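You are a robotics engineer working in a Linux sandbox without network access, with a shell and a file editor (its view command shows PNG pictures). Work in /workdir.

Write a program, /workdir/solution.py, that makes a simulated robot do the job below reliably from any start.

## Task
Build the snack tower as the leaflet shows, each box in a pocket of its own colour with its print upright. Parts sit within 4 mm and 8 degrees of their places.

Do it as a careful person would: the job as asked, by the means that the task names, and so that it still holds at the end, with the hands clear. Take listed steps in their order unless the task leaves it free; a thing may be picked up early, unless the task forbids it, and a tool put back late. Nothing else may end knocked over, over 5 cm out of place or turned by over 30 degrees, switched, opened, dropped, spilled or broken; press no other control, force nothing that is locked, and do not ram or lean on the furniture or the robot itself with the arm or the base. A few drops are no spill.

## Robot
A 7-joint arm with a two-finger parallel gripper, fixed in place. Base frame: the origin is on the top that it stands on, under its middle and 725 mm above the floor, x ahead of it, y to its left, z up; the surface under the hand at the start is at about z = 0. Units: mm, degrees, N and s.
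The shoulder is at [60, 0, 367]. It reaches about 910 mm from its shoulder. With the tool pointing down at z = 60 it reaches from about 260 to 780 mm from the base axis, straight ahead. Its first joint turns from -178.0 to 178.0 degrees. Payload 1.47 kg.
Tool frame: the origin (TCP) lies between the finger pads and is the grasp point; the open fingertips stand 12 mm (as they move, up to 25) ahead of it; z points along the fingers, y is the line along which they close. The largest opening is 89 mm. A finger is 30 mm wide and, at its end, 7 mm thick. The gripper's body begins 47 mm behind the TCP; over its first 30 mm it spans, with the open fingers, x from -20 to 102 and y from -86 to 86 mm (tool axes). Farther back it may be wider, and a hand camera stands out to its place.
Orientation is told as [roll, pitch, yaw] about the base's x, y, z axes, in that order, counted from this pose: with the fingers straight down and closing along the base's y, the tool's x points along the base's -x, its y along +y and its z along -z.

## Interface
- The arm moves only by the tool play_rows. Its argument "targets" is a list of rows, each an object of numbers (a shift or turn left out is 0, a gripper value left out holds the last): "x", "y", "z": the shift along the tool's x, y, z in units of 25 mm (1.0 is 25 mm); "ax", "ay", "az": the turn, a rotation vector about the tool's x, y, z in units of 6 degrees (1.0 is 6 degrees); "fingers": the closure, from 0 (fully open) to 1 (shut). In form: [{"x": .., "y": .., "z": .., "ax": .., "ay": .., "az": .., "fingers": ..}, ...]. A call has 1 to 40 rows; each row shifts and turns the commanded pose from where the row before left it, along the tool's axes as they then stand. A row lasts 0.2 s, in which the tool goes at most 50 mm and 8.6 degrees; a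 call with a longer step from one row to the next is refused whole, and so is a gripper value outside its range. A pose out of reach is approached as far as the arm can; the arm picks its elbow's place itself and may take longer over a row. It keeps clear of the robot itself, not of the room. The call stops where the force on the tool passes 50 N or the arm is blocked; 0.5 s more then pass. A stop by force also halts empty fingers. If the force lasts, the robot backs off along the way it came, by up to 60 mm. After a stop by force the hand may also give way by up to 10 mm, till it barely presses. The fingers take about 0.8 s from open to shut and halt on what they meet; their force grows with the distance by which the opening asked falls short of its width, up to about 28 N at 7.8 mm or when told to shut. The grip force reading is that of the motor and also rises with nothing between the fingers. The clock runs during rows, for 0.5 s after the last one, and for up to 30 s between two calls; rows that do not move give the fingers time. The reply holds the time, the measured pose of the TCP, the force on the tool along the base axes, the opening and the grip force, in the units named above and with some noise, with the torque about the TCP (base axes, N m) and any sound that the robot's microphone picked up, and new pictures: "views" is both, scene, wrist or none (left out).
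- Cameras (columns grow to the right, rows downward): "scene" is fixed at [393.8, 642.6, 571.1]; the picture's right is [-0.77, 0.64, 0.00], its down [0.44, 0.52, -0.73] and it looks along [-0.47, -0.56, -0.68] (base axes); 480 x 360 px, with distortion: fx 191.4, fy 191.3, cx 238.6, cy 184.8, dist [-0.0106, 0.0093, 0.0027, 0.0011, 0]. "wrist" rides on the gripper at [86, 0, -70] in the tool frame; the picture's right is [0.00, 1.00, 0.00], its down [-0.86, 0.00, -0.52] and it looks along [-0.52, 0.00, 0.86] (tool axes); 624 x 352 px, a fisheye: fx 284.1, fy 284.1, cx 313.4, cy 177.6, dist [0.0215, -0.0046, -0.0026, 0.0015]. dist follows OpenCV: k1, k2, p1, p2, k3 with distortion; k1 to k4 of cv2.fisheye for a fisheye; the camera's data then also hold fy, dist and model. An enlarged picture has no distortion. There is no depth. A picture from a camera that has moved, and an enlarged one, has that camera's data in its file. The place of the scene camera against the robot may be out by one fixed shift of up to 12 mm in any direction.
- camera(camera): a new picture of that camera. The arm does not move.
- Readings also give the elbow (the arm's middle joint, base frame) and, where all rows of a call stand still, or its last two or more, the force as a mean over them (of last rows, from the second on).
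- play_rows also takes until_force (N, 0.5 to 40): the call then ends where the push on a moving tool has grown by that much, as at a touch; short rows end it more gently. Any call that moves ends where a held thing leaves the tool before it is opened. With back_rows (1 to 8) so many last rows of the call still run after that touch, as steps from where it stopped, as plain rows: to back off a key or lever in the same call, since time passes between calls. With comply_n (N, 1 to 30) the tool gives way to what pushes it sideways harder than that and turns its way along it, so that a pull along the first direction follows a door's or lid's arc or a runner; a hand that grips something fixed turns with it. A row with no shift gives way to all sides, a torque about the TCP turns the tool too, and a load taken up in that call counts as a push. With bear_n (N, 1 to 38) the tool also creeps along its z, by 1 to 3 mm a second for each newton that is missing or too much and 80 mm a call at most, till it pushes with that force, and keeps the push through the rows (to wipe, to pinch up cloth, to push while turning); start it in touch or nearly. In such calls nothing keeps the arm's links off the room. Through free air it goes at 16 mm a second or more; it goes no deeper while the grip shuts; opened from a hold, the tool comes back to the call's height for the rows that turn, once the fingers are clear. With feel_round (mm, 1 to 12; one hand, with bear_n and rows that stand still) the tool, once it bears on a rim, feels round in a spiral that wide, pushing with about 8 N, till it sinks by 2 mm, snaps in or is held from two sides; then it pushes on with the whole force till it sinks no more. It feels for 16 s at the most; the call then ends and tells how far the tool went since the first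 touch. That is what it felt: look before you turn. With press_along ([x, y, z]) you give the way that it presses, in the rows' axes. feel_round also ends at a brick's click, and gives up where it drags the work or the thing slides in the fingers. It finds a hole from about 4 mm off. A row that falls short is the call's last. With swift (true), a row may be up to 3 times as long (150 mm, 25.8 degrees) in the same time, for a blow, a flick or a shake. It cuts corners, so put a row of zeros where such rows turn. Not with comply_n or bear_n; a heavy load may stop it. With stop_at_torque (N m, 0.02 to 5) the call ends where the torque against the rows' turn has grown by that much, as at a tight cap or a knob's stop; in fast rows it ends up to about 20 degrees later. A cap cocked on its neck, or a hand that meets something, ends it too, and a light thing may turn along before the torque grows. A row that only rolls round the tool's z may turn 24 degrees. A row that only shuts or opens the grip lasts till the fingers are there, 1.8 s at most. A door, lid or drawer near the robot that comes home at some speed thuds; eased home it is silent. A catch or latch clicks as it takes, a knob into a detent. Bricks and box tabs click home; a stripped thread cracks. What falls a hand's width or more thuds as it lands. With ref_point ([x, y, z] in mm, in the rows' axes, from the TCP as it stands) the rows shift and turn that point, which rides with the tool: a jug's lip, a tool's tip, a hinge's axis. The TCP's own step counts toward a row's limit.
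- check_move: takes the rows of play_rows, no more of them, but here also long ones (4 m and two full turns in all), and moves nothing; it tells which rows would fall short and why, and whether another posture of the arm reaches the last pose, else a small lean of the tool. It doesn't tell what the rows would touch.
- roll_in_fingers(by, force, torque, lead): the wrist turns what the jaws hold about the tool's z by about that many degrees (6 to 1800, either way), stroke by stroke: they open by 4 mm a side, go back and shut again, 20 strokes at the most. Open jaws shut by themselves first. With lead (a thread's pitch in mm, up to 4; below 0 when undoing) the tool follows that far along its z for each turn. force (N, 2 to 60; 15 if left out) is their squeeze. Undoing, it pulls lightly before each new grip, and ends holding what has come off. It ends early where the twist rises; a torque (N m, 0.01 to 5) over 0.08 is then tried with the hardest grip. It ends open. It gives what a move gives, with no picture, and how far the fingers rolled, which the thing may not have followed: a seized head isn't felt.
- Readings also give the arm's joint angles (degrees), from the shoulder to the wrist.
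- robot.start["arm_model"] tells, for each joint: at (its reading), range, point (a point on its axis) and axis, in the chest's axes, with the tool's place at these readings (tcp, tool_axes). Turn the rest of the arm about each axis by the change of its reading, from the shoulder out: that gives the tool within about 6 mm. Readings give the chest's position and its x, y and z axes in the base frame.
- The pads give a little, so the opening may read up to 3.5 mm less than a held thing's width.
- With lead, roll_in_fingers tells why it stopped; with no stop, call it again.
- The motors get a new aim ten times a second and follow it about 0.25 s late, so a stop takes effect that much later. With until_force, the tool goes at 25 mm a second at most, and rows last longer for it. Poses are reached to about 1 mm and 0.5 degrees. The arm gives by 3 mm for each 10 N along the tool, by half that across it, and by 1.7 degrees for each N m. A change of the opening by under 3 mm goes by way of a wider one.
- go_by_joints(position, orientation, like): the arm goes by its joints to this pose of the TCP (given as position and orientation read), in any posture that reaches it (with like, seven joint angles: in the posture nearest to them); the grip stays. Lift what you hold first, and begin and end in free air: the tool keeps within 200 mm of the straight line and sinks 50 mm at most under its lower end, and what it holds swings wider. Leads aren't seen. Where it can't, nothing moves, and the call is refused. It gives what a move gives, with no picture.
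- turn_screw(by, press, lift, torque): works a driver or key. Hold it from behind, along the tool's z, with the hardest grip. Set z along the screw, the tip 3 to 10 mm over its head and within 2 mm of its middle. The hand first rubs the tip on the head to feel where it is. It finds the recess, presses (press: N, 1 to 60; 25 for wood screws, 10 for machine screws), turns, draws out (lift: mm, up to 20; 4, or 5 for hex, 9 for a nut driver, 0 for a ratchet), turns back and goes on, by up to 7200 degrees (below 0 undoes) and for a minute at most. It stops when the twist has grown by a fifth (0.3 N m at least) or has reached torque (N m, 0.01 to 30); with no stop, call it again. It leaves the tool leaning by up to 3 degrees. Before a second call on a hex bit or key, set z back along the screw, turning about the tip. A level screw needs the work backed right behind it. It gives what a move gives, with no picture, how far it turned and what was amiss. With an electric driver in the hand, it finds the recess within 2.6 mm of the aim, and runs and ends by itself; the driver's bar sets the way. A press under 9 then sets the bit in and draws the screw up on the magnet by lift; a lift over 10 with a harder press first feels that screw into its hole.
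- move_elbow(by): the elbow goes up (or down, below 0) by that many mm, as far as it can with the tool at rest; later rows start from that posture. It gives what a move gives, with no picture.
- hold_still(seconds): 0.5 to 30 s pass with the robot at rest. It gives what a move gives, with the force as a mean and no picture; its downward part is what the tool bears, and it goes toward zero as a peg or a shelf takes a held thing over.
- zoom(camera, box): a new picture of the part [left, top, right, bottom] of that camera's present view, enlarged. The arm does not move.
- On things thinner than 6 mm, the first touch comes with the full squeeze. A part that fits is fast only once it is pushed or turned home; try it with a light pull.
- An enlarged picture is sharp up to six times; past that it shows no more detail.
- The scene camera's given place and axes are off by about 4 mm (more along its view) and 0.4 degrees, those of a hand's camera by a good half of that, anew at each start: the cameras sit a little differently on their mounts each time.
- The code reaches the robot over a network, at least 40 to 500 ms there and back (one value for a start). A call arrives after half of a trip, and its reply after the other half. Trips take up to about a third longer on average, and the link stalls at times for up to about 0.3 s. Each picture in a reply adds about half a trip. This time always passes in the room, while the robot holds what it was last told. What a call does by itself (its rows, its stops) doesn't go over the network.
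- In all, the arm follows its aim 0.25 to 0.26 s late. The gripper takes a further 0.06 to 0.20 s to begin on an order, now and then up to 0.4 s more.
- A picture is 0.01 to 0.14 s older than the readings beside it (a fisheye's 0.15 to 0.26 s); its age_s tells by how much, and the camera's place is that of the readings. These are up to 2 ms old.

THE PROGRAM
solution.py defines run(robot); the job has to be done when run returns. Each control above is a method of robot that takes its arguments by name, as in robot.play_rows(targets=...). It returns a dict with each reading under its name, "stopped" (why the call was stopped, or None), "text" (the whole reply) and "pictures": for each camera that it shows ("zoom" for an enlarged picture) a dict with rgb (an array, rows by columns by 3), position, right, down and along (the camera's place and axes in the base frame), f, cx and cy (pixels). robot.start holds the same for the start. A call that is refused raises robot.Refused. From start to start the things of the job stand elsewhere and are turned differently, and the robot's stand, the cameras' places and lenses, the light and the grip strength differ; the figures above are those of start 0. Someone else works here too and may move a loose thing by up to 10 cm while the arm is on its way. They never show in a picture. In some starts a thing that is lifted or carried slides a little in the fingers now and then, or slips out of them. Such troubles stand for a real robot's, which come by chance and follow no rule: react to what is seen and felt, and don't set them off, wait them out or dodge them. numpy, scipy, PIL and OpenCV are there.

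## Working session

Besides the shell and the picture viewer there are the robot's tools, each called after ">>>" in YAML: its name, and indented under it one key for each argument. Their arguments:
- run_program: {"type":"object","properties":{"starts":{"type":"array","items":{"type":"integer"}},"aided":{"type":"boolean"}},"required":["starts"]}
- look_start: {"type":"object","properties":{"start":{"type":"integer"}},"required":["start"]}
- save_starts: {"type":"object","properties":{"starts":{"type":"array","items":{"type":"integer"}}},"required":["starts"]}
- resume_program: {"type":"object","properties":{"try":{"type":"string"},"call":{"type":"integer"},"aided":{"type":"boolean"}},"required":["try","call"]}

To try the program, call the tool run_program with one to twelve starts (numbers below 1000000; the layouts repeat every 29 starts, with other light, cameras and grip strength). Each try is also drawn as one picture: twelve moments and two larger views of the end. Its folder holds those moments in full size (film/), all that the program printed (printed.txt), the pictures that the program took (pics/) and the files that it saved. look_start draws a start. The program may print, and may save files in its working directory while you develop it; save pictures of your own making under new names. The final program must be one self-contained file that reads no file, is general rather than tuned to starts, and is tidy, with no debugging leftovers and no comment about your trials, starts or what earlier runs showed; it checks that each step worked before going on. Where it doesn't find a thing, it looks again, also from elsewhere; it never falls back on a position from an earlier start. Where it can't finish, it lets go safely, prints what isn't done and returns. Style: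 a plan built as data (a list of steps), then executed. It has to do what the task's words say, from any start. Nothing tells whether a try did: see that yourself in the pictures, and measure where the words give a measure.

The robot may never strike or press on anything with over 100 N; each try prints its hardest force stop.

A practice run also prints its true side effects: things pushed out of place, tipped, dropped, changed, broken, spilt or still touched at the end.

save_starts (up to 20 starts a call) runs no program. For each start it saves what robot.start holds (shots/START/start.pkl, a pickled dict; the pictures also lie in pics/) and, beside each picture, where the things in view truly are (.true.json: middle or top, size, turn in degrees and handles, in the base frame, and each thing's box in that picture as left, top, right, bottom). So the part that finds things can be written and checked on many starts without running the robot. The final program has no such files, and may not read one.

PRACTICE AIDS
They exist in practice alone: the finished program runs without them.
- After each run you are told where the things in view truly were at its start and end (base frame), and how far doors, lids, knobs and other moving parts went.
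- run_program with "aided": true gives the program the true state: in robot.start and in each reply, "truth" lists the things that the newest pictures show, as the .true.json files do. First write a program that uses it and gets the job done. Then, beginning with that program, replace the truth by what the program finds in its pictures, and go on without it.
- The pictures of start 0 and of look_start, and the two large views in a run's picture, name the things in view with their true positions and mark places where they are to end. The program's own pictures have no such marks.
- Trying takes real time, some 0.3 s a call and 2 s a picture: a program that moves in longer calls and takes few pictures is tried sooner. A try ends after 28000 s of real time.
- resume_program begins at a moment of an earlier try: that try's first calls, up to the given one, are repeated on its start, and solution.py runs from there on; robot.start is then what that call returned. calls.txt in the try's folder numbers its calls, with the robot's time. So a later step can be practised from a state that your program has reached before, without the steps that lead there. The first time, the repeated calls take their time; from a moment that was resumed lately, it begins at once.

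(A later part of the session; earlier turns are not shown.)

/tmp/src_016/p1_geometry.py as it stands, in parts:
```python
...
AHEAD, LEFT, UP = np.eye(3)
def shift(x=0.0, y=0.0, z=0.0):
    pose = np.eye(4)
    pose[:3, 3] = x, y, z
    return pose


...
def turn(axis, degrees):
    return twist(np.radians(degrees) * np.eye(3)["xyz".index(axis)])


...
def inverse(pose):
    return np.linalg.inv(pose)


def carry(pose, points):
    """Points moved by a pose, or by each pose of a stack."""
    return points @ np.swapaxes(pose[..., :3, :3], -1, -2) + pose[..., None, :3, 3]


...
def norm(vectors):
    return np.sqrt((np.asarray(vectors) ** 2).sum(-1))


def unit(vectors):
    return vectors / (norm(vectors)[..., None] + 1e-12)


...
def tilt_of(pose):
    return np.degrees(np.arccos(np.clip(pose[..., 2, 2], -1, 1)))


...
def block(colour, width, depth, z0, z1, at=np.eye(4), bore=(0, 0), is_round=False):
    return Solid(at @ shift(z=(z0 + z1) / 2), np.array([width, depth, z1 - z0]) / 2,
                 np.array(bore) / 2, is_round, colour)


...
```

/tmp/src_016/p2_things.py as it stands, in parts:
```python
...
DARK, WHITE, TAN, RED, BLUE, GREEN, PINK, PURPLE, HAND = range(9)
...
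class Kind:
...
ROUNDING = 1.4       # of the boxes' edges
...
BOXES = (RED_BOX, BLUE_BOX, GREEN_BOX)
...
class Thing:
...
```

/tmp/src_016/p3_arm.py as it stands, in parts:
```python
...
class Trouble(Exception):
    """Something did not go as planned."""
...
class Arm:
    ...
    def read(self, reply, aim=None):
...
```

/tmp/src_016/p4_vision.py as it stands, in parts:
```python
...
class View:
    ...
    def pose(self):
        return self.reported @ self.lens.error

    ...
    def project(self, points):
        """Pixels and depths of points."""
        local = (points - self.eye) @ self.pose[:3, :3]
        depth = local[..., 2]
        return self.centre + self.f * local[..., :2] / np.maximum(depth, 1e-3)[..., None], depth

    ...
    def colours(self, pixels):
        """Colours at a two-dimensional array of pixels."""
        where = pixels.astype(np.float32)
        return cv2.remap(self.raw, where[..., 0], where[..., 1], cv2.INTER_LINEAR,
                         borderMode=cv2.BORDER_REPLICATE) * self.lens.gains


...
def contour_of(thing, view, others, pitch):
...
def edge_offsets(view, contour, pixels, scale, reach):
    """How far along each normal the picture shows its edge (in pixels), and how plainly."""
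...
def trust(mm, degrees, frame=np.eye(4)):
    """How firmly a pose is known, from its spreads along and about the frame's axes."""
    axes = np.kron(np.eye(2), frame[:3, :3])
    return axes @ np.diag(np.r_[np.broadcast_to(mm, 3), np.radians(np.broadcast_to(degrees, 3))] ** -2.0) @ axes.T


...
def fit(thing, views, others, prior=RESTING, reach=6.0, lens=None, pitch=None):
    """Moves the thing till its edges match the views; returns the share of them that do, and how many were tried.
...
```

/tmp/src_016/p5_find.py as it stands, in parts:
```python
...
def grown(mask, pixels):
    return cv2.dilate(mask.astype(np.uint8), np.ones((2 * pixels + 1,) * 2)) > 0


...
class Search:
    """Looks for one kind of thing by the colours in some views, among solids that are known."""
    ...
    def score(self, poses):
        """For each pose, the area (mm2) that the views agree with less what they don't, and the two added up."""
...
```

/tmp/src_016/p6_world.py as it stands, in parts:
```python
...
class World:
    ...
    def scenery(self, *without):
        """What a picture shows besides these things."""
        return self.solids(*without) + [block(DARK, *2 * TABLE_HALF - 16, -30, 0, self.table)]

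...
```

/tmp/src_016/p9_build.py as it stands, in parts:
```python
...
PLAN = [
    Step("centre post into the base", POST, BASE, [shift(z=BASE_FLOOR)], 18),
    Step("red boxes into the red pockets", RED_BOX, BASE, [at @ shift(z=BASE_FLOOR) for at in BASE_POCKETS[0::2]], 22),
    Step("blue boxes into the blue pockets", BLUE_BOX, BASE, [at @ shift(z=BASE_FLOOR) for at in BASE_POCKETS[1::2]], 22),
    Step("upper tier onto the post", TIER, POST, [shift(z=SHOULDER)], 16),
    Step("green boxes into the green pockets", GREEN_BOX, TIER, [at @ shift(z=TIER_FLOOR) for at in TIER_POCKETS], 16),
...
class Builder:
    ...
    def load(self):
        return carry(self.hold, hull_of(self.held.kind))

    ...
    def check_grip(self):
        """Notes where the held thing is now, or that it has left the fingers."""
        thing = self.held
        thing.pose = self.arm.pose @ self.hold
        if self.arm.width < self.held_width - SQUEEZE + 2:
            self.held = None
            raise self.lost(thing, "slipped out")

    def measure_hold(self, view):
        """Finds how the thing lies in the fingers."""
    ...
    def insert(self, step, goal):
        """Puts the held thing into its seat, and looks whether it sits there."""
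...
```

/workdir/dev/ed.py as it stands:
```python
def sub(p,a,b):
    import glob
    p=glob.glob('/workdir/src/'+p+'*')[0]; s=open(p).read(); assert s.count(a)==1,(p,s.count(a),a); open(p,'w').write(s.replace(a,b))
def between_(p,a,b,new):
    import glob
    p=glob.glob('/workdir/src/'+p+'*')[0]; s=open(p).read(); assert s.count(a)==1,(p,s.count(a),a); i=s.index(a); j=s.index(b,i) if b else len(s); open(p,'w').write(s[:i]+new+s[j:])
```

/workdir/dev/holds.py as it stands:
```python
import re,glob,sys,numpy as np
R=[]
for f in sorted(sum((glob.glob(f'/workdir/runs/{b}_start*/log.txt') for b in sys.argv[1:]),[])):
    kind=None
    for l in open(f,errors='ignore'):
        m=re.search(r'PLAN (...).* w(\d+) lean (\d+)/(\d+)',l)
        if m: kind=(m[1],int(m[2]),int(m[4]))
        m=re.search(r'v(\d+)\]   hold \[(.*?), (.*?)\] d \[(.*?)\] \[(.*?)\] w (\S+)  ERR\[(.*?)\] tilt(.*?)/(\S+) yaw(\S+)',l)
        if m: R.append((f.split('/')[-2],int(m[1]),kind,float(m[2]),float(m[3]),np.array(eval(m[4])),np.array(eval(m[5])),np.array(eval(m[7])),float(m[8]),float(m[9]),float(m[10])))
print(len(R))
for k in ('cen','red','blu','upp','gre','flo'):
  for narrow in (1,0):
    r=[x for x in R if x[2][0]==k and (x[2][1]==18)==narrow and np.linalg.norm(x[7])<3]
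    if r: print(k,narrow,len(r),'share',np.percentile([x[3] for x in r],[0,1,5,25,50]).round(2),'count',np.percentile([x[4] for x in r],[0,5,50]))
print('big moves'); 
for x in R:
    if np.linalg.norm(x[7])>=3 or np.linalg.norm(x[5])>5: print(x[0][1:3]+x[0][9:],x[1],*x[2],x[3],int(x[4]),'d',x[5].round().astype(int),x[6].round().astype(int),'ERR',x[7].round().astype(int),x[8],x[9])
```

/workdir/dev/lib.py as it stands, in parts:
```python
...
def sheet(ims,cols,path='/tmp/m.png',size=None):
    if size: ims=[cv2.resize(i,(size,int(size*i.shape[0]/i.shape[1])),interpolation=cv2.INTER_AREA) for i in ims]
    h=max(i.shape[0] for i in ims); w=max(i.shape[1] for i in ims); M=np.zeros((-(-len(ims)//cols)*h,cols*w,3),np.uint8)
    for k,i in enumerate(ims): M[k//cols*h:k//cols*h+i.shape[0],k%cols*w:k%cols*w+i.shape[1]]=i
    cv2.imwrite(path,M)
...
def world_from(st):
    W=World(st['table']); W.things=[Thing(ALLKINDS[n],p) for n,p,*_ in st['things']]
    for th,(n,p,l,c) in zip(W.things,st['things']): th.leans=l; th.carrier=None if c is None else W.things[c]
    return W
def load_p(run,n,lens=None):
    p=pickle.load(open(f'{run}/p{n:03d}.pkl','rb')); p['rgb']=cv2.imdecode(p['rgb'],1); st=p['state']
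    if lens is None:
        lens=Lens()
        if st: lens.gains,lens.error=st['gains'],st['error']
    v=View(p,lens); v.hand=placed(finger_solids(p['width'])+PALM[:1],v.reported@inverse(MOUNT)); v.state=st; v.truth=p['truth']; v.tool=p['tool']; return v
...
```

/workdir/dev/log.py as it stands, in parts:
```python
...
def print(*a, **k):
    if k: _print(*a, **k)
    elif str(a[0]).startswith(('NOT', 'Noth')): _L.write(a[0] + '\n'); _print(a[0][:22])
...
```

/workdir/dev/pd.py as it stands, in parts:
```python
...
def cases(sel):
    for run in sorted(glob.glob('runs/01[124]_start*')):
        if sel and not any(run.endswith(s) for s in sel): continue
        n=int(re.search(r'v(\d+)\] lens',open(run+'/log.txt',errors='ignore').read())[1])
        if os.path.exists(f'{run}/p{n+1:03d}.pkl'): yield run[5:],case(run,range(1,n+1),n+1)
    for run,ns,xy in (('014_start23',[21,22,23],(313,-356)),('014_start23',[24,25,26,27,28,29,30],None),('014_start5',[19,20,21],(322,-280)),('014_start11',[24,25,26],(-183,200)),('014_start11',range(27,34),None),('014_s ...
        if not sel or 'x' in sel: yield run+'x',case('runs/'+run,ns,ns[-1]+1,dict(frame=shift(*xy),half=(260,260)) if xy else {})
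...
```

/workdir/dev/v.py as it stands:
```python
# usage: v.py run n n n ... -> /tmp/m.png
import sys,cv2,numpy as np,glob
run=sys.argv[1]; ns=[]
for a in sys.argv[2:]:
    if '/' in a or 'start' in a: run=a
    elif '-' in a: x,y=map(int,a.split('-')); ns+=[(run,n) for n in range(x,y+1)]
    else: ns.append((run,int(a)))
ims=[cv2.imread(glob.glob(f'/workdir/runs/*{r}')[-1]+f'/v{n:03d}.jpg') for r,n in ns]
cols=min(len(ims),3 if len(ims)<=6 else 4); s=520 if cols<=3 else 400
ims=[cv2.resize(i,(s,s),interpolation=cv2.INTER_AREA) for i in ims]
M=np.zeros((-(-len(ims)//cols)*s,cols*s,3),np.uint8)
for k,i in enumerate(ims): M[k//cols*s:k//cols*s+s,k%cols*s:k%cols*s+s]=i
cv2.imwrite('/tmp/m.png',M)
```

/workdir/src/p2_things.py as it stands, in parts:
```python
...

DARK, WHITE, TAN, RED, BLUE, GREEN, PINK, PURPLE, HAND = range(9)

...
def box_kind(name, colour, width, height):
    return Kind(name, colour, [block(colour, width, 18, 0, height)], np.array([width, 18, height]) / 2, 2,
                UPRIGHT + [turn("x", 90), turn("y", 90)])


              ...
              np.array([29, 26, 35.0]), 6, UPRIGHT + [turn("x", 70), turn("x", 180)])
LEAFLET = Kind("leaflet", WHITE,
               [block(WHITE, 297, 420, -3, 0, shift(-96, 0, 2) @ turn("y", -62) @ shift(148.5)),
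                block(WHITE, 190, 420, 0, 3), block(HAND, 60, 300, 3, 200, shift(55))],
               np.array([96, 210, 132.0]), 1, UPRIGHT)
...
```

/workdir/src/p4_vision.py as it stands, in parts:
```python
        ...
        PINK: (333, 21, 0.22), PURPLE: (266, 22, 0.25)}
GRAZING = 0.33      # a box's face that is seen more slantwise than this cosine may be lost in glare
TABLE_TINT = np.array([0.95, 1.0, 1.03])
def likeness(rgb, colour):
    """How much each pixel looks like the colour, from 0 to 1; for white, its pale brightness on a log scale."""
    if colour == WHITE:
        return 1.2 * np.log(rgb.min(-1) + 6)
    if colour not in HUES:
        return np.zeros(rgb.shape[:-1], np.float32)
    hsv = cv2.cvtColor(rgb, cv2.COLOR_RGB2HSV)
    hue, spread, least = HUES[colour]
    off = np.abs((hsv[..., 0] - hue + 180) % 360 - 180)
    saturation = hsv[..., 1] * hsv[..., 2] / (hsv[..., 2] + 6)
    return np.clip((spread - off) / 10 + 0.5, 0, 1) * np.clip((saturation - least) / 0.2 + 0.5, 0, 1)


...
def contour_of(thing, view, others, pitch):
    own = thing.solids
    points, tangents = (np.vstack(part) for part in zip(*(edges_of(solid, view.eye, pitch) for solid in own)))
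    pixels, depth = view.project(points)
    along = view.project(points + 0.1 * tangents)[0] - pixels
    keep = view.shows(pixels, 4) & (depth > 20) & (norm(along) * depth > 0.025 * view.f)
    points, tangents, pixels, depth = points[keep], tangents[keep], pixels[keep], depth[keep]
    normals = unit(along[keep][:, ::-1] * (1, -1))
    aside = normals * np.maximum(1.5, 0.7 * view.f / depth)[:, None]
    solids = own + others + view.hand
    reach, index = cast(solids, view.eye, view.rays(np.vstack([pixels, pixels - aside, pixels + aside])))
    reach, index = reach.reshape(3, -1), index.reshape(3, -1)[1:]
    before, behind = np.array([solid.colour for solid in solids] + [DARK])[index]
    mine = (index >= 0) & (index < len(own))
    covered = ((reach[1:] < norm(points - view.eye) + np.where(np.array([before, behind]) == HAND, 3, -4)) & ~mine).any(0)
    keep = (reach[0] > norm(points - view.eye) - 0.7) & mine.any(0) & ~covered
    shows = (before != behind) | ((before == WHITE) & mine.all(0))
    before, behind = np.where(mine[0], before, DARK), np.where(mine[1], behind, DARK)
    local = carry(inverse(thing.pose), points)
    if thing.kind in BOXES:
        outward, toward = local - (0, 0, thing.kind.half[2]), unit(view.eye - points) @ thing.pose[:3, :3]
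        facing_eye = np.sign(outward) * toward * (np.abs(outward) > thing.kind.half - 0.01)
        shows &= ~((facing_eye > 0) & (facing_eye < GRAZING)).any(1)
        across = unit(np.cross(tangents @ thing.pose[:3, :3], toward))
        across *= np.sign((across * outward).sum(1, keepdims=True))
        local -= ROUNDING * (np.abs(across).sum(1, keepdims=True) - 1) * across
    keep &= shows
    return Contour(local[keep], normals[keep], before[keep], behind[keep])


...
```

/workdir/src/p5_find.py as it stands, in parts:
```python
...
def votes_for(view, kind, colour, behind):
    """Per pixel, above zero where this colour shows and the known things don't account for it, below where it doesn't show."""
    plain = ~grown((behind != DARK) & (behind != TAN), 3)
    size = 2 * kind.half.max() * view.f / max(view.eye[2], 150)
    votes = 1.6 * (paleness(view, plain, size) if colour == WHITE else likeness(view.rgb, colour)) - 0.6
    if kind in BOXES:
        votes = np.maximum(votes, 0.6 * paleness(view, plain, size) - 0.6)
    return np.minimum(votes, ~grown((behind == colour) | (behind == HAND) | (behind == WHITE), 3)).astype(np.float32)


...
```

View /tmp/m.png

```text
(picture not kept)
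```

```bash
cd /workdir; python3 dev/holds.py 012 014 015 016; python3 - <<'E'
import pickle
p=pickle.load(open('/workdir/runs/016_start36/p120.pkl','rb'))
print(p['truth'][:3]); print(p['state'].keys(), p['state']['held'])
E
```

```text
1579
cen 0 102 share [0.18 0.23 0.35 0.5  0.78] count [55.   64.05 90.  ]
red 1 321 share [0.81 0.85 0.88 0.95 0.98] count [20. 30. 50.]
red 0 119 share [0.   0.42 0.95 1.   1.  ] count [ 0. 20. 56.]
blu 1 407 share [0.87 0.9  0.94 0.98 1.  ] count [11. 26. 48.]
blu 0 50 share [0.29 0.53 0.88 1.   1.  ] count [16.  24.6 63.5]
upp 0 91 share [0.46 0.84 0.9  0.92 0.94] count [207.  221.5 266. ]
gre 1 270 share [0.76 0.83 0.9  0.98 1.  ] count [13. 25. 50.]
gre 0 104 share [0.82 0.83 0.87 0.97 0.98] count [17.  20.3 48. ]
flo 0 79 share [0.27 0.29 0.73 0.82 0.85] count [105. 111. 130.]
big moves
1216 40 red 40 45 1.0 14 d [0 0 0] [0 0 0] ERR [-3 -2  0] 0.2 1.0
1216 41 red 40 45 0.96 19 d [-1  0  0] [0 0 0] ERR [-4 -2  0] 1.8 3.0
1216 42 red 40 45 0.95 15 d [0 0 0] [0 0 0] ERR [-4 -2  0] 0.1 1.0
1216 43 red 40 45 1.0 13 d [0 0 0] [0 0 0] ERR [-3 -1  0] 1.3 1.0
1217 43 blu 18 0 0.83 64 d [ 0  0 -3] [0 0 0] ERR [ 0  0 10] 0.6 1.0
1217 44 blu 18 0 1.0 35 d [ 1  0 12] [0 0 0] ERR [-1  0 -1] 0.3 0.0
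1219 86 blu 18 30 0.93 14 d [0 0 0] [ 0  0 -1] ERR [0 0 4] 0.8 1.0
122 54 blu 18 0 0.93 51 d [ 0  0 -2] [0 0 0] ERR [1 1 3] 0.2 0.0
122 89 flo 52 15 0.86 130 d [ 0  1 -1] [0 0 0] ERR [ 3 -2  0] 0.3 0.0
124 44 blu 18 0 1.0 42 d [1 0 5] [0 1 0] ERR [ 0 -2 -1] 1.0 1.0
126 45 red 18 45 1.0 36 d [0 0 1] [0 1 0] ERR [-2 -2  0] 1.4 1.0
127 90 gre 36 75 1.0 44 d [-1  0  1] [0 0 0] ERR [1 2 2] 0.4 1.0
127 91 gre 36 75 1.0 44 d [0 0 0] [0 0 0] ERR [2 3 2] 0.8 1.0
127 92 gre 36 75 1.0 42 d [-1  0  0] [0 0 0] ERR [2 2 1] 0.3 1.0
127 93 gre 36 75 1.0 44 d [0 0 0] [ 0  0 -1] ERR [2 2 2] 0.9 1.0
127 94 gre 36 75 1.0 40 d [1 0 0] [0 0 0] ERR [2 3 2] 0.7 2.0
128 100 flo 52 15 0.83 113 d [ 0 -1 -1] [0 0 0] ERR [ 1 -3  0] 0.3 1.0
1411 73 red 40 45 1.0 53 d [4 0 4] [ 0 -1  0] ERR [ 2 -1 -1] 1.2 0.0
1421 33 cen 42 0 0.48 85 d [ 1  0 -1] [-1  0  1] ERR [0 2 3] 1.5 1.0
1421 42 red 18 0 0.79 59 d [ 1  0 -1] [0 1 0] ERR [-1  2  7] 1.3 1.0
1421 43 red 18 0 0.92 49 d [-1  0  2] [ 0 -1  0] ERR [0 2 4] 1.2 2.0
1421 44 red 18 0 0.88 49 d [0 0 0] [0 0 0] ERR [-1  1  4] 0.5 1.0
1421 45 red 18 0 0.94 46 d [0 0 0] [0 0 0] ERR [-1  0  3] 0.8 1.0
1426 44 red 40 45 0.92 27 d [-2  0  2] [0 1 0] ERR [-1 -2  3] 1.3 1.0
1427 19 cen 42 15 0.78 73 d [ 0  0 -2] [ 1 -1  0] ERR [ 0 -3  2] 0.9 0.0
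145 18 cen 42 0 0.51 81 d [-5  2  9] [ 1 -7  3] ERR [-5  0 31] 7.0 0.0
149 22 cen 42 75 0.99 64 d [-6  0 -9] [ 0 17  0] ERR [ 0  0 -1] 17.0 16.0
1543 70 gre 18 55 0.98 54 d [0 0 1] [0 0 1] ERR [ 2  3 -1] 1.5 2.0
1550 24 cen 42 45 0.85 92 d [4 0 0] [2 0 2] ERR [-1 -3 -2] 0.3 0.0
1550 25 cen 42 45 0.88 90 d [0 0 0] [1 0 1] ERR [ 0 -3 -1] 0.2 0.0
1636 120 gre 36 0 0.91 31 d [-1  0  2] [0 0 0] ERR [ 1  0 19] 0.3 4.0
1636 121 gre 36 0 0.61 58 d [ 0  0 -6] [-1 -5  2] ERR [ 0 -1 25] 5.2 4.0
1636 122 gre 36 0 0.66 56 d [ 3  0 13] [ 5 26  2] ERR [-2  1 12] 26.1 8.0
1636 123 gre 36 0 0.43 72 d [-3  1 -3] [0 4 3] ERR [-5  4 13] 3.8 18.0
1640 30 red 18 75 0.82 32 d [ 0  0 -1] [ 0 -3  0] ERR [-4  0  0] 3.6 4.0
1640 36 red 40 36 0.32 75 d [4 5 5] [-6  2  9] ERR [0 1 0] 9.8 10.0
1640 40 red 40 36 0.99 38 d [0 0 0] [ 0 -1  0] ERR [-3  0 -1] 1.5 1.0
1640 42 red 40 36 1.0 56 d [-1  0  1] [-1  1 -1] ERR [-2 -3 -2] 0.8 0.0
1640 71 blu 18 0 0.93 64 d [0 0 0] [-1  0  0] ERR [-1  0  5] 0.2 1.0
1640 72 blu 18 0 0.97 40 d [0 0 5] [0 0 0] ERR [ 0 -1 -1] 0.3 0.0
1640 107 upp 40 15 0.94 298 d [-1  0  5] [ 0 -2  0] ERR [0 0 0] 1.6 1.0
1646 40 red 18 15 0.99 50 d [2 0 7] [0 0 0] ERR [ 0 -1  1] 0.4 0.0
1648 64 red 40 30 0.97 58 d [-1 -1  2] [2 2 1] ERR [3 0 0] 2.1 5.0
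1648 67 red 40 30 1.0 42 d [0 0 0] [0 0 0] ERR [-1  0 -3] 1.0 0.0
[{'name': 'tower base', 'centre': [475.0, 21.0, 19.0], 'size': [200.0, 200.0, 38.0], 'yaw': -46.0, 'tilt': 0, 'foot_top_z': [0.0, 38.0]}, {'name': 'centre post', 'centre': [476.0, 21.0, 62.0], 'size': [42.0, 42.0, 100.0], 'yaw': -136.0, 'tilt': 0, 'foot_top_z': [12.0, 112.0]}, {'name': 'red wafer box', 'centre': [426.0, -25.0, 52.0], 'size': [40.0, 18.0, 80.0], 'yaw': 133.0, 'tilt': 0, 'foot_top_z': [12.0, 92.0]}]
dict_keys(['table', 'things', 'gains', 'error', 'q', 'width', 'hold', 'held']) 12
```

```bash
cd /workdir; cat > /tmp/lab.py <<'E'
exec(open('/workdir/dev/lib.py').read())
import re
out={k:[] for k in BOXES}
for run in sorted(glob.glob('runs/015_start*'))[:12]:
    for l in open(run+'/log.txt',errors='ignore'):
        m=re.search(r'v(\d+)\] PLAN (red|blu|gre)',l)
        if not m: continue
        n=int(m[1])
        try: v=load_p(run,n); W=world_from(load_p(run,n+1).state)
        except Exception as e: continue
        th=min([t for t in W.things if t.kind in BOXES],key=lambda t:norm(v.project(t.middle)[0]-v.centre)+1e4*(v.project(t.middle)[1]<0))
        if th.kind.name[:3]!=m[2]: continue
        c=th.pose[:3,1]@unit(v.eye-th.middle)
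        if abs(c)<0.6: continue
        h=th.kind.half; side=np.sign(c)
        xs=np.arange(-24,24.01,.125)*-side; zs=np.arange(h[2]+4,-h[2]-4.01,-.125)
        P=np.stack([np.tile(xs,(len(zs),1)),np.full((len(zs),len(xs)),9*side),np.tile(zs[:,None]+h[2],(1,len(xs)))],-1)
        out[th.kind].append(v.colours(v.project(carry(th.pose,P.reshape(-1,3)))[0].reshape(len(zs),len(xs),2)))
ims=[]
for k,L in out.items():
    im=np.median(np.array(L),0); print(k.name,len(L))
    w=(im.min(-1)/im.max(-1)>0.62).astype(np.uint8); w=ndimage.binary_fill_holes(w); lab,n=ndimage.label(ndimage.binary_opening(w,iterations=12))
    j=lab[lab.shape[0]//2,lab.shape[1]//2]; r,c=np.nonzero(lab==j); h=k.half
    print(' x',-24+c.min()/8,-24+c.max()/8,' z',h[2]+4-r.max()/8,h[2]+4-r.min()/8)
    ims.append(np.clip(im[...,::-1]*1.2,0,255).astype(np.uint8))
sheet(ims,3)
E
OMP_NUM_THREADS=1 python3 /tmp/lab.py
```

```text
red wafer box 14
 x -15.25 15.375  z -13.0 18.625
blue wafer box 4
 x -15.5 15.375  z -13.25 18.625
green mint box 8
 x -14.0 14.0  z -9.25 13.125
```

View /tmp/m.png

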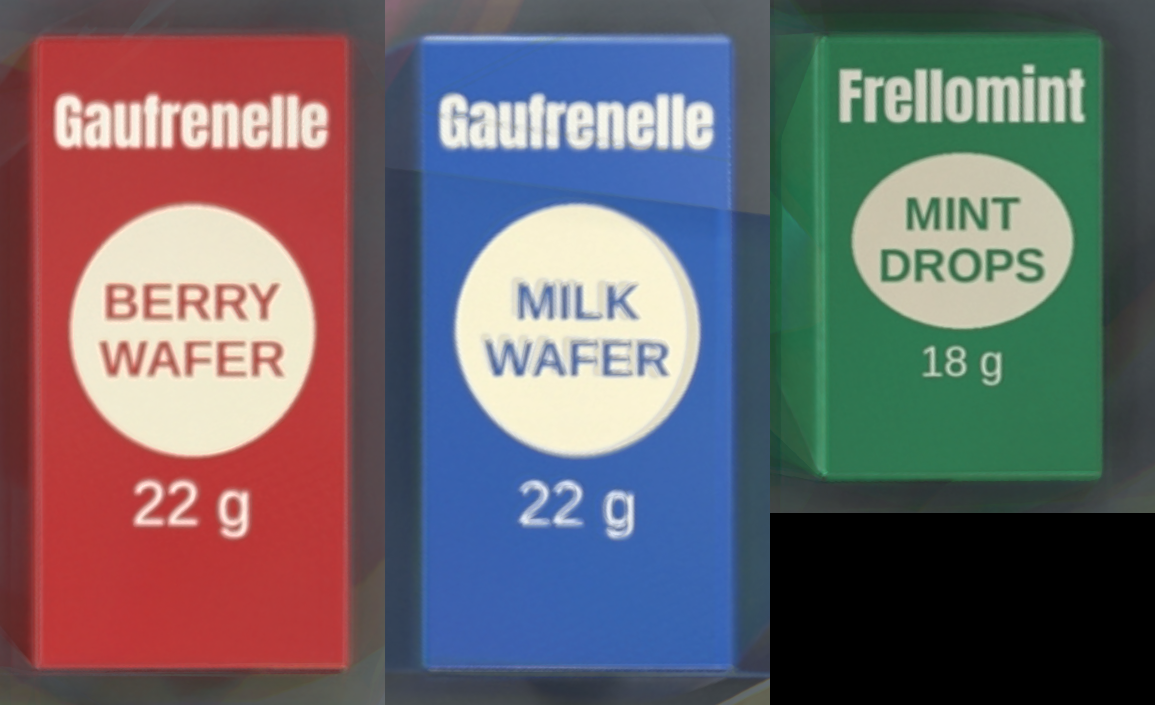

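```bash
cd /workdir; cp -r src /tmp/src_016b; cat dev/all.py; cat dev/regress.py | head -40; python3 - <<'E'
import sys; sys.path.insert(0,'dev')
from ed import *
sub('p2','DARK, WHITE, TAN, RED, BLUE, GREEN, PINK, PURPLE, HAND = range(9)','DARK, WHITE, PAPER, TAN, RED, BLUE, GREEN, PINK, PURPLE, HAND = range(10)')
sub('p2','''    return Kind(name, colour, [block(colour, width, 18, 0, height)], np.array([width, 18, height]) / 2, 2,
''','''    label = block(WHITE, 0.775 * width, 0.397 * height, -9.02, 9.02, shift(z=0.535 * height) @ turn("x", 90), is_round=True)
    return Kind(name, colour, [block(colour, width, 18, 0, height), label], np.array([width, 18, height]) / 2, 2,
''')
sub('p2','''LEAFLET = Kind("leaflet", WHITE,
               [block(WHITE, 297, 420, -3, 0, shift(-96, 0, 2) @ turn("y", -62) @ shift(148.5)),
                block(WHITE, 190''','''LEAFLET = Kind("leaflet", PAPER,
               [block(PAPER, 297, 420, -3, 0, shift(-96, 0, 2) @ turn("y", -62) @ shift(148.5)),
                block(PAPER, 190''')
sub('p4','''    if colour == WHITE:
''','''    if colour in PALE:
''')
sub('p4','GRAZING = 0.33','PALE = (WHITE, PAPER)\nGRAZING = 0.33')
sub('p4','((before == WHITE) & mine.all(0))','(np.isin(before, PALE) & mine.all(0))')
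sub('p4','''        local -= ROUNDING * (np.abs(across).sum(1, keepdims=True) - 1) * across
''','''        on_rim = (np.abs(outward) > thing.kind.half - 0.01).sum(1, keepdims=True) > 1
        local -= on_rim * ROUNDING * (np.abs(across).sum(1, keepdims=True) - 1) * across
''')
sub('p5','if colour == WHITE else','if colour in PALE else')
sub('p5','~grown((behind == colour) | (behind == HAND) | (behind == WHITE), 3)','~grown(np.isin(behind, (colour, HAND, PAPER)), 3)')
E
grep -n "WHITE" src/p[4-9]*
```

```text
# full discovery regression on recorded surveys
src=open('/workdir/dev/pd.py').read().split("if __name__")[0]; exec(src)
for name in sys.argv[1:]:
    run='runs/'+name; n=int(re.search(r'v(\d+)\] lens',open(run+'/log.txt',errors='ignore').read())[1]); st=load_p(run,n+1).state
    lens=Lens(); lens.gains=st['gains']; V=[load_p(run,k,lens) for k in range(1,n+1)]; W=World(st['table']); t=time.time()
    W.discover(LEAFLET,V[:-4]); b=W.discover(BASE,V[:-4])
    for reach in (8,4,2): fit(b,V,W.scenery(b),reach=reach,lens=lens)
    L=W.all_of(LEAFLET)[0]; fit(L,V,W.scenery(L),reach=10); W.discover_all(V); L0=world_from(st).all_of(LEAFLET)[0]
    T={(x['name'],tuple(x['centre'])):x for v in V for x in v.truth or []}
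    print(name,'lens',np.round(apart(lens.error,st['error']),2),'leaflet',np.round(apart(L.pose,L0.pose),1),[k.name for k in W.missing()],compare(W.things,list(T.values())),f'{time.time()-t:.0f}s',flush=True)
# hold/track regression on saved views: regress.py run...
exec(open('/workdir/dev/lib.py').read())
import collections
R=collections.defaultdict(list); rnd=np.random.default_rng(0)
for run in sys.argv[1:]:
    prev=None
    for f in sorted(glob.glob(run+'/p[0-9]*.pkl')):
        n=int(f[-7:-4]); v=load_p(run,n); st=v.state
        if not st or n<16 or not v.truth: continue
        W=world_from(st)
        if st['held'] is not None:
            th=W.things[st['held']]
            if prev is None: first=st['hold']
            prev=n; th.pose=v.tool@first
            T=[t for t in v.truth if t['name']==th.kind.name]
            if not T: continue
            t=min(T,key=lambda t:norm(np.array(t['centre'])-th.middle))
            for tag,sw in (('sw1',1),):
                if n in (59,60) and 'start0' in run: continue
                tr=Thing(th.kind,th.pose); sh,c=fit(tr,[v],W.scenery(th),np.linalg.inv(np.linalg.inv(trust((1.2,.7,1.2),(1.5,sw,2),v.tool))+np.diag([0,0,16,0,0,0])),reach=5)
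                e=tr.middle-t['centre']; R['hold '+tag].append([norm(e[:2]),abs(e[2]),abs(tilt_of(tr.pose)-t['tilt']),sh])
            continue
        prev=None
        for th in W.things:
            if th.kind in FIXTURES or th.carrier or th.kind is BASE: continue
            px,d=v.project(th.middle)
            if d<0 or d>300 or not v.shows(px,60): continue
            T=[t for t in v.truth if t['name']==th.kind.name and norm(np.array(t['centre'])-th.middle)<5]
            if not T: continue
            tr=Thing(th.kind,shift(*rnd.normal(0,1,2))@th.pose); sh,c=fit(tr,[v],W.scenery(th),trust((4,4,.05),(.05,.05,5)),reach=5)
            if c<25: continue
            key=th.kind.name.split()[-1]+(' seated' if th.carrier else '')
            e=tr.middle-T[0]['centre']; R[key].append([norm(e[:2]),abs(e[2]),0,sh])
            a=rnd.uniform(0,6.3); tr=Thing(th.kind,shift(*rnd.uniform(12,40)*np.array([np.cos(a),np.sin(a)]))@th.pose); sh,c=fit(tr,[v],W.scenery(th),trust((4,4,.05),(.05,.05,5)),reach=5)
            if c>=25 and norm(tr.middle-T[0]['centre'])>5: R['NEG '+key].append([0,0,0,sh])
for k in sorted(R):
    a=np.array(R[k]); print(f"{k:18s} n={len(a):3d} rms",np.sqrt((a[:,:3]**2).mean(0)),'max',a[:,:3].max(0),'share 0/5/50/95/100',np.percentile(a[:,3],[0,5,50,95,100]))
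src/p4_vision.py:8:PALE = (WHITE, PAPER)
src/p5_find.py:121:        telling = [solid for solid in kind.solids if solid.colour == kind.colour or solid.colour not in (TAN, WHITE, HAND)]
```

```bash
cd /workdir; cat > dev/hs.py <<'E'
# in-hand slide hypotheses: hs.py part nparts -> /tmp/hs{part}.pkl
exec(open('/workdir/dev/lib.py').read())
import re
part,parts=int(sys.argv[1]),int(sys.argv[2]); cases=[]
for f in sorted(glob.glob('/workdir/runs/01[2456]_start*/log.txt')):
    for l in open(f,errors='ignore'):
        m=re.search(r'v(\d+)\]   hold \[(.*?), (.*?)\] d \[(.*?)\] \[(.*?)\] w (\S+)  ERR\[(.*?)\]',l)
        if m: cases.append((os.path.dirname(f),int(m[1]),norm(np.array(eval(m[7])))>=3.5 or norm(np.array(eval(m[4])))>5))
rnd=np.random.default_rng(1); cases=[c for c in cases if rnd.uniform()<0.22 or c[2]][part::parts]
def strength(th,v,sc):
    c=contour_of(th,v,sc,float(np.clip(th.kind.half.max()/14,2,8)))
    if len(c.points)<4: return np.zeros((0,2))
    px,d=v.project(carry(th.pose,c.points)); s=v.f/d
    o,r=edge_offsets(v,c,px,s.mean(),max(s.mean(),2.))
    return np.c_[o/s/(0.4+1.5*np.hypot(.25,.5/s)),r]
out=[]
for run,n,odd in cases:
    v=load_p(run,n); st=v.state; W=world_from(st); th=W.things[st['held']]; pose=v.tool@st['hold']; sc=[s for s in W.scenery(th) if s.colour!=DARK or s.half[2]<100]
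    T=[t for t in v.truth if t['name']==th.kind.name]; mid=Thing(th.kind,pose).middle
    t=min(T,key=lambda t:norm(np.array(t['centre'])-mid)); spread=np.linalg.inv(trust((1.2,.7,1.2),(1.5,1.5,2),v.tool)); spread[2,2]+=16
    R=[]; S=Search(th.kind,[v],sc)
    for s in (-28,-21,-14,-7,0,7,14,21,28):
        tr=Thing(th.kind,shift(z=-s)@pose); sh,c=fit(tr,[v],sc,np.linalg.inv(spread),reach=5)
        R.append(dict(s=s,share=sh,count=c,err=tr.middle-t['centre'],e=strength(tr,v,sc),col=np.ravel(S.score(tr.pose[None]))))
    out.append(dict(run=run[-11:],n=n,odd=odd,kind=th.kind.name,w=round(st['width']),R=R))
pickle.dump(out,open(f'/tmp/hs{part}.pkl','wb'))
E
export OMP_NUM_THREADS=1; time (python3 dev/hs.py 0 2 & python3 dev/hs.py 1 2; wait)
```

```text
real	0m50.687s
user	1m36.686s
sys	0m2.400s
```

```bash
cd /workdir; cat > /tmp/hs2.py <<'E'
import pickle,numpy as np,collections
D=sum((pickle.load(open(f'/tmp/hs{k}.pkl','rb')) for k in (0,1)),[]); print(len(D))
def m(r,lo,hi):
    e=r['e']; return (np.abs(e[:,0])<1)*np.clip((e[:,1]-lo)/(hi-lo),0,1) if len(e) else np.zeros(0)
S={'share':lambda r:r['share'],
 'share8':lambda r:r['share']*r['count']/(r['count']+8),
 'strong':lambda r:m(r,.1,.6).sum()/(len(r['e'])+4),
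 'strong8':lambda r:m(r,.1,.6).sum()/(len(r['e'])+10),
 'net':lambda r:(r['share']-.7)*r['count']/50,
 'net.8':lambda r:(r['share']-.8)*r['count']/50,
 'nets':lambda r:(m(r,.1,.6).sum()-.5*len(r['e']))/50,
 'share+col':lambda r:r['share']*r['count']/(r['count']+4)+.3*r['col'][0]/(r['col'][1]+100),
 'strong+col':lambda r:m(r,.1,.6).sum()/(len(r['e'])+6)+.3*r['col'][0]/(r['col'][1]+100),
}
for name,f in S.items():
    G=collections.defaultdict(list)
    for d in D:
        good=[f(r) for r in d['R'] if abs(r['err'][2])<3.5 and np.hypot(*r['err'][:2])<5]; bad=[f(r) for r in d['R'] if abs(r['err'][2])>5]
        if not good or not bad: continue
        k=d['kind'].split()[-1]+('' if 'box' not in d['kind'] else 'N' if d['w']<25 else 'W')
        G[k].append((max(good)-max(bad),d['run'],d['n']))
    print(name,' | '.join(f"{k} {len(v)} neg{sum(x[0]<0 for x in v)} {np.percentile([x[0] for x in v],[0,5,50]).round(2)}" for k,v in sorted(G.items())))
    if name in('strong+col','share8'): print('    ',[(k,x[1],x[2],round(x[0],2)) for k,v in G.items() for x in sorted(v)[:4] if x[0]<0.02])
print('no good',[(d['run'],d['n'],d['kind'][:3]) for d in D if not [r for r in d['R'] if abs(r['err'][2])<3.5 and np.hypot(*r['err'][:2])<5]])
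E
python3 /tmp/hs2.py
```

```text
367
share boxN 241 neg10 [-0.05  0.    0.11] | boxW 69 neg0 [0.   0.04 0.4 ] | post 19 neg1 [-0.01  0.07  0.24] | tier 19 neg0 [0.3  0.32 0.49] | topper 16 neg0 [0.33 0.33 0.39]
share8 boxN 241 neg4 [-0.02  0.02  0.1 ] | boxW 69 neg3 [-0.03  0.01  0.37] | post 19 neg1 [-0.01  0.07  0.23] | tier 19 neg0 [0.3  0.32 0.48] | topper 16 neg0 [0.31 0.32 0.37]
     [('boxN', '015_start47', 49, -0.02), ('boxN', '014_start28', 96, -0.02), ('boxN', '012_start14', 75, -0.01), ('boxN', '015_start42', 25, -0.01), ('boxW', '014_start26', 45, -0.03), ('boxW', '016_start40', 58, -0.01), ('boxW', '014_start26', 44, -0.01), ('boxW', '012_start16', 90, 0.0), ('post', '015_start42', 20, -0.01)]
strong boxN 241 neg5 [-0.02  0.01  0.11] | boxW 69 neg0 [0.01 0.1  0.45] | post 19 neg0 [0.01 0.03 0.2 ] | tier 19 neg0 [0.33 0.34 0.51] | topper 16 neg0 [0.39 0.43 0.52]
strong8 boxN 241 neg4 [-0.02  0.01  0.1 ] | boxW 69 neg1 [-0.01  0.08  0.41] | post 19 neg0 [0.01 0.04 0.18] | tier 19 neg0 [0.32 0.34 0.5 ] | topper 16 neg0 [0.37 0.41 0.5 ]
net boxN 241 neg6 [-0.04  0.02  0.13] | boxW 69 neg2 [-0.02  0.01  0.65] | post 19 neg1 [-0.01  0.2   0.64] | tier 19 neg0 [1.6  1.68 2.5 ] | topper 16 neg0 [0.86 0.86 1.05]
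net.8 boxN 241 neg5 [-0.03  0.01  0.12] | boxW 69 neg2 [-0.01  0.01  0.63] | post 19 neg1 [-0.01  0.18  0.62] | tier 19 neg0 [1.54 1.58 2.48] | topper 16 neg0 [0.83 0.85 1.06]
nets boxN 241 neg8 [-0.05  0.01  0.13] | boxW 69 neg2 [-0.04  0.03  0.77] | post 19 neg0 [0.02 0.13 0.46] | tier 19 neg0 [1.83 1.87 2.95] | topper 16 neg0 [1.05 1.13 1.39]
share+col boxN 241 neg15 [-0.1  -0.    0.11] | boxW 69 neg1 [-0.01  0.03  0.4 ] | post 19 neg1 [-0.04  0.1   0.25] | tier 19 neg0 [0.3  0.33 0.65] | topper 16 neg0 [0.47 0.48 0.61]
strong+col boxN 241 neg17 [-0.11 -0.01  0.11] | boxW 69 neg0 [0.02 0.04 0.45] | post 19 neg1 [-0.02  0.07  0.19] | tier 19 neg0 [0.33 0.35 0.69] | topper 16 neg0 [0.52 0.58 0.7 ]
     [('boxN', '/012_start6', 71, np.float64(-0.11)), ('boxN', '014_start14', 54, np.float64(-0.09)), ('boxN', '/012_start3', 50, np.float64(-0.06)), ('boxN', '016_start35', 89, np.float64(-0.04)), ('post', '015_start42', 20, np.float64(-0.02))]
no good [('/014_start5', 18, 'cen'), ('016_start36', 123, 'gre'), ('/014_start9', 22, 'cen')]
```

```bash
cd /workdir; python3 - <<'E'
import sys; sys.path.insert(0,'dev')
from ed import *
between_('p9','    def measure_hold(self, view):','    def carrier_pose','''    def measure_hold(self, view):
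        """Finds how the thing lies in the fingers: about as it did, slid down, or swung round in them."""
        self.check_grip()
        thing, scenery = self.held, self.world.scenery(self.held)

        def match(pose, prior, price):
            trial = Thing(thing.kind, pose)
            share, count = fit(trial, [view], scenery, prior, reach=5)
            return share * count / (count + 8) - price, share, trial.pose

        ups = np.array([UP, self.arm.pose[:3, :3] @ self.taken_at[2, :3]])     # it may have slid against either
        spread = np.linalg.inv(trust((1.2, 0.7, 1.2), (1.5, 1.2 + 2 * norm(ups[0] - ups[1]), 2), self.arm.pose))
        spread[:3, :3] += 8 * ups.T @ ups
        slides = [0 * UP] + [-mm * up for up in ups[:1 + (ups[0] @ ups[1] < 0.95)] for mm in range(7, 43, 7)]
        matches = [match(shift(*slide) @ thing.pose, np.linalg.inv(spread), 0.04 * slide.any()) for slide in slides]
        if max(share for _, share, _ in matches) < 0.75:
            loosely = trust((4, 0.7, 4), (3, 6, 3), self.arm.pose)
            for slide, swing, tip in product((0, 8, 16), (0, -12, 12, -24, 24), (0, -9, 9)):
                swung = shift(z=10) @ turn("y", swing) @ turn("x", tip) @ shift(z=-10) @ self.hold
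                matches.append(match(shift(z=-slide) @ self.arm.pose @ swung, loosely, 0.08))
        _, share, pose = max(matches, key=lambda found: found[0])
        if share < 0.35:
            raise Trouble(f"the {thing.kind.name} can't be made out in the fingers")
        thing.pose, self.hold = pose, inverse(self.arm.pose) @ pose

''')
E
cat > dev/hs3.py <<'E'
# measure_hold on all recorded in-hand views
exec(open('/workdir/dev/lib.py').read())
import re
part,parts=int(sys.argv[1]),int(sys.argv[2]); cases=[]
for f in sorted(glob.glob('/workdir/runs/01[2456]_start*/log.txt')):
    for l in open(f,errors='ignore'):
        m=re.search(r'v(\d+)\]   hold \[(.*?), (.*?)\] d \[(.*?)\] \[(.*?)\] w (\S+)  ERR\[(.*?)\] tilt(.*?)/(\S+) ',l)
        if m: cases.append((os.path.dirname(f),int(m[1]),norm(np.array(eval(m[7]))),float(m[8])-float(m[9])))
class O: pass
E=[]
for run,n,old,oldt in cases[part::parts]:
    v=load_p(run,n); st=v.state; B=Builder.__new__(Builder); B.world=world_from(st); B.held=B.world.things[st['held']]; B.hold=st['hold']; B.arm=O(); B.arm.pose=v.tool; B.arm.width=50; B.held_width=18
    k=n
    while load_p(run,k).state['held'] is not None: k-=1
    B.taken_at=load_p(run,k).tool
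    try: B.measure_hold(v)
    except Trouble as t: print(run[-11:],n,t,round(old,1)); continue
    T=[t for t in v.truth if t['name']==B.held.kind.name]; t=min(T,key=lambda t:norm(np.array(t['centre'])-B.held.middle)); e=B.held.middle-t['centre']; dt=tilt_of(B.held.pose)-t['tilt']
    E.append((norm(e),old,abs(dt),abs(oldt),B.held.kind in BOXES and st['width']>25))
    if norm(e)>4 or old>5 or abs(dt)>4: print(run[-11:],n,B.held.kind.name[:4],round(st['width']),e,round(dt,1),'old',round(old,1),round(oldt,1),flush=True)
E=np.array(E); print(np.median(E,0),np.median(E[E[:,4]>0],0),E[E[:,4]>0].mean(0))
E
export OMP_NUM_THREADS=1; time (python3 dev/hs3.py 0 2 >/tmp/a0 & python3 dev/hs3.py 1 2 >/tmp/a1; wait); sort /tmp/a0 /tmp/a1
```

```text
/012_start6 71 blue 18 [ -0.79   0.9  -19.97] 0.5 old 1.7 0.3
/014_start5 18 cent 42 [ 0.78 -0.59  0.28] 0.1 old 31.7 7.0
012_start16 40 red  39 [-26.61 -23.98   3.27] 0.8 old 3.3 -0.8
012_start16 41 red  39 [-3.79 -1.7   0.44] -1.2 old 3.9 -1.2
012_start16 42 red  39 [-3.6  -2.32  0.17] -1.0 old 4.3 -0.9
012_start16 43 red  39 [-21.98 -20.43   2.26] 0.4 old 3.1 0.3
012_start16 44 the red wafer box can't be made out in the fingers 2.9
012_start17 43 blue 18 [-0.8  -0.31  0.1 ] 0.0 old 10.5 -0.4
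014_start21 42 red  18 [-0.77  0.1   0.28] -0.1 old 7.4 0.3
014_start21 43 red  18 [-0.44  1.95  4.1 ] -0.8 old 4.5 -0.8
014_start21 99 blue 18 [-0.42 -0.06 -0.35] -4.6 old 0.6 -4.8
015_start42 20 cent 42 [ 0.29 -5.61 -0.89] 2.4 old 1.0 -0.3
015_start54 44 blue 39 [ 0.97  1.58 -7.61] 0.7 old 2.4 0.3
015_start54 59 blue 40 [  4.55  -1.98 -14.51] 26.3 old 2.1 -2.4
016_start36 120 gree 36 [ 0.15 -0.06  0.3 ] -1.4 old 19.3 -3.7
016_start36 121 gree 36 [-0.24  0.57  1.85] -2.1 old 24.9 1.2
016_start36 122 gree 36 [ 0.56 -0.45  1.08] -6.3 old 12.3 18.1
016_start36 123 gree 36 [ 1.07 -1.19 -2.36] -2.1 old 14.4 -14.2
016_start40 32 red  18 [ -1.45   6.23 -10.17] 2.7 old 2.6 -1.9
016_start40 40 red  41 [-3.54  0.52 -2.06] 0.1 old 3.0 0.5
016_start40 42 red  41 [-2.59 -2.73 -1.96] 2.2 old 4.2 0.8
016_start48 112 gree 38 [ 3.89 -2.98 -2.15] 10.4 old 0.5 2.3
[1.08 1.09 0.42 0.4  0.  ] [1.38 1.45 0.6  0.6  1.  ] [1.8  1.72 0.92 0.87 1.  ]
[1.13 1.14 0.43 0.4  0.  ] [1.31 1.36 0.59 0.6  1.  ] [1.74 1.74 0.69 0.84 1.  ]
real	2m2.730s
user	4m0.128s
sys	0m1.314s
```

```bash
cd /workdir; python3 dev/v.py 012_start6 71 012_start16 40 015_start54 44 59 016_start40 32 016_start48 112 015_start42 20 014_start21 99
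```

```text
(no output)
```

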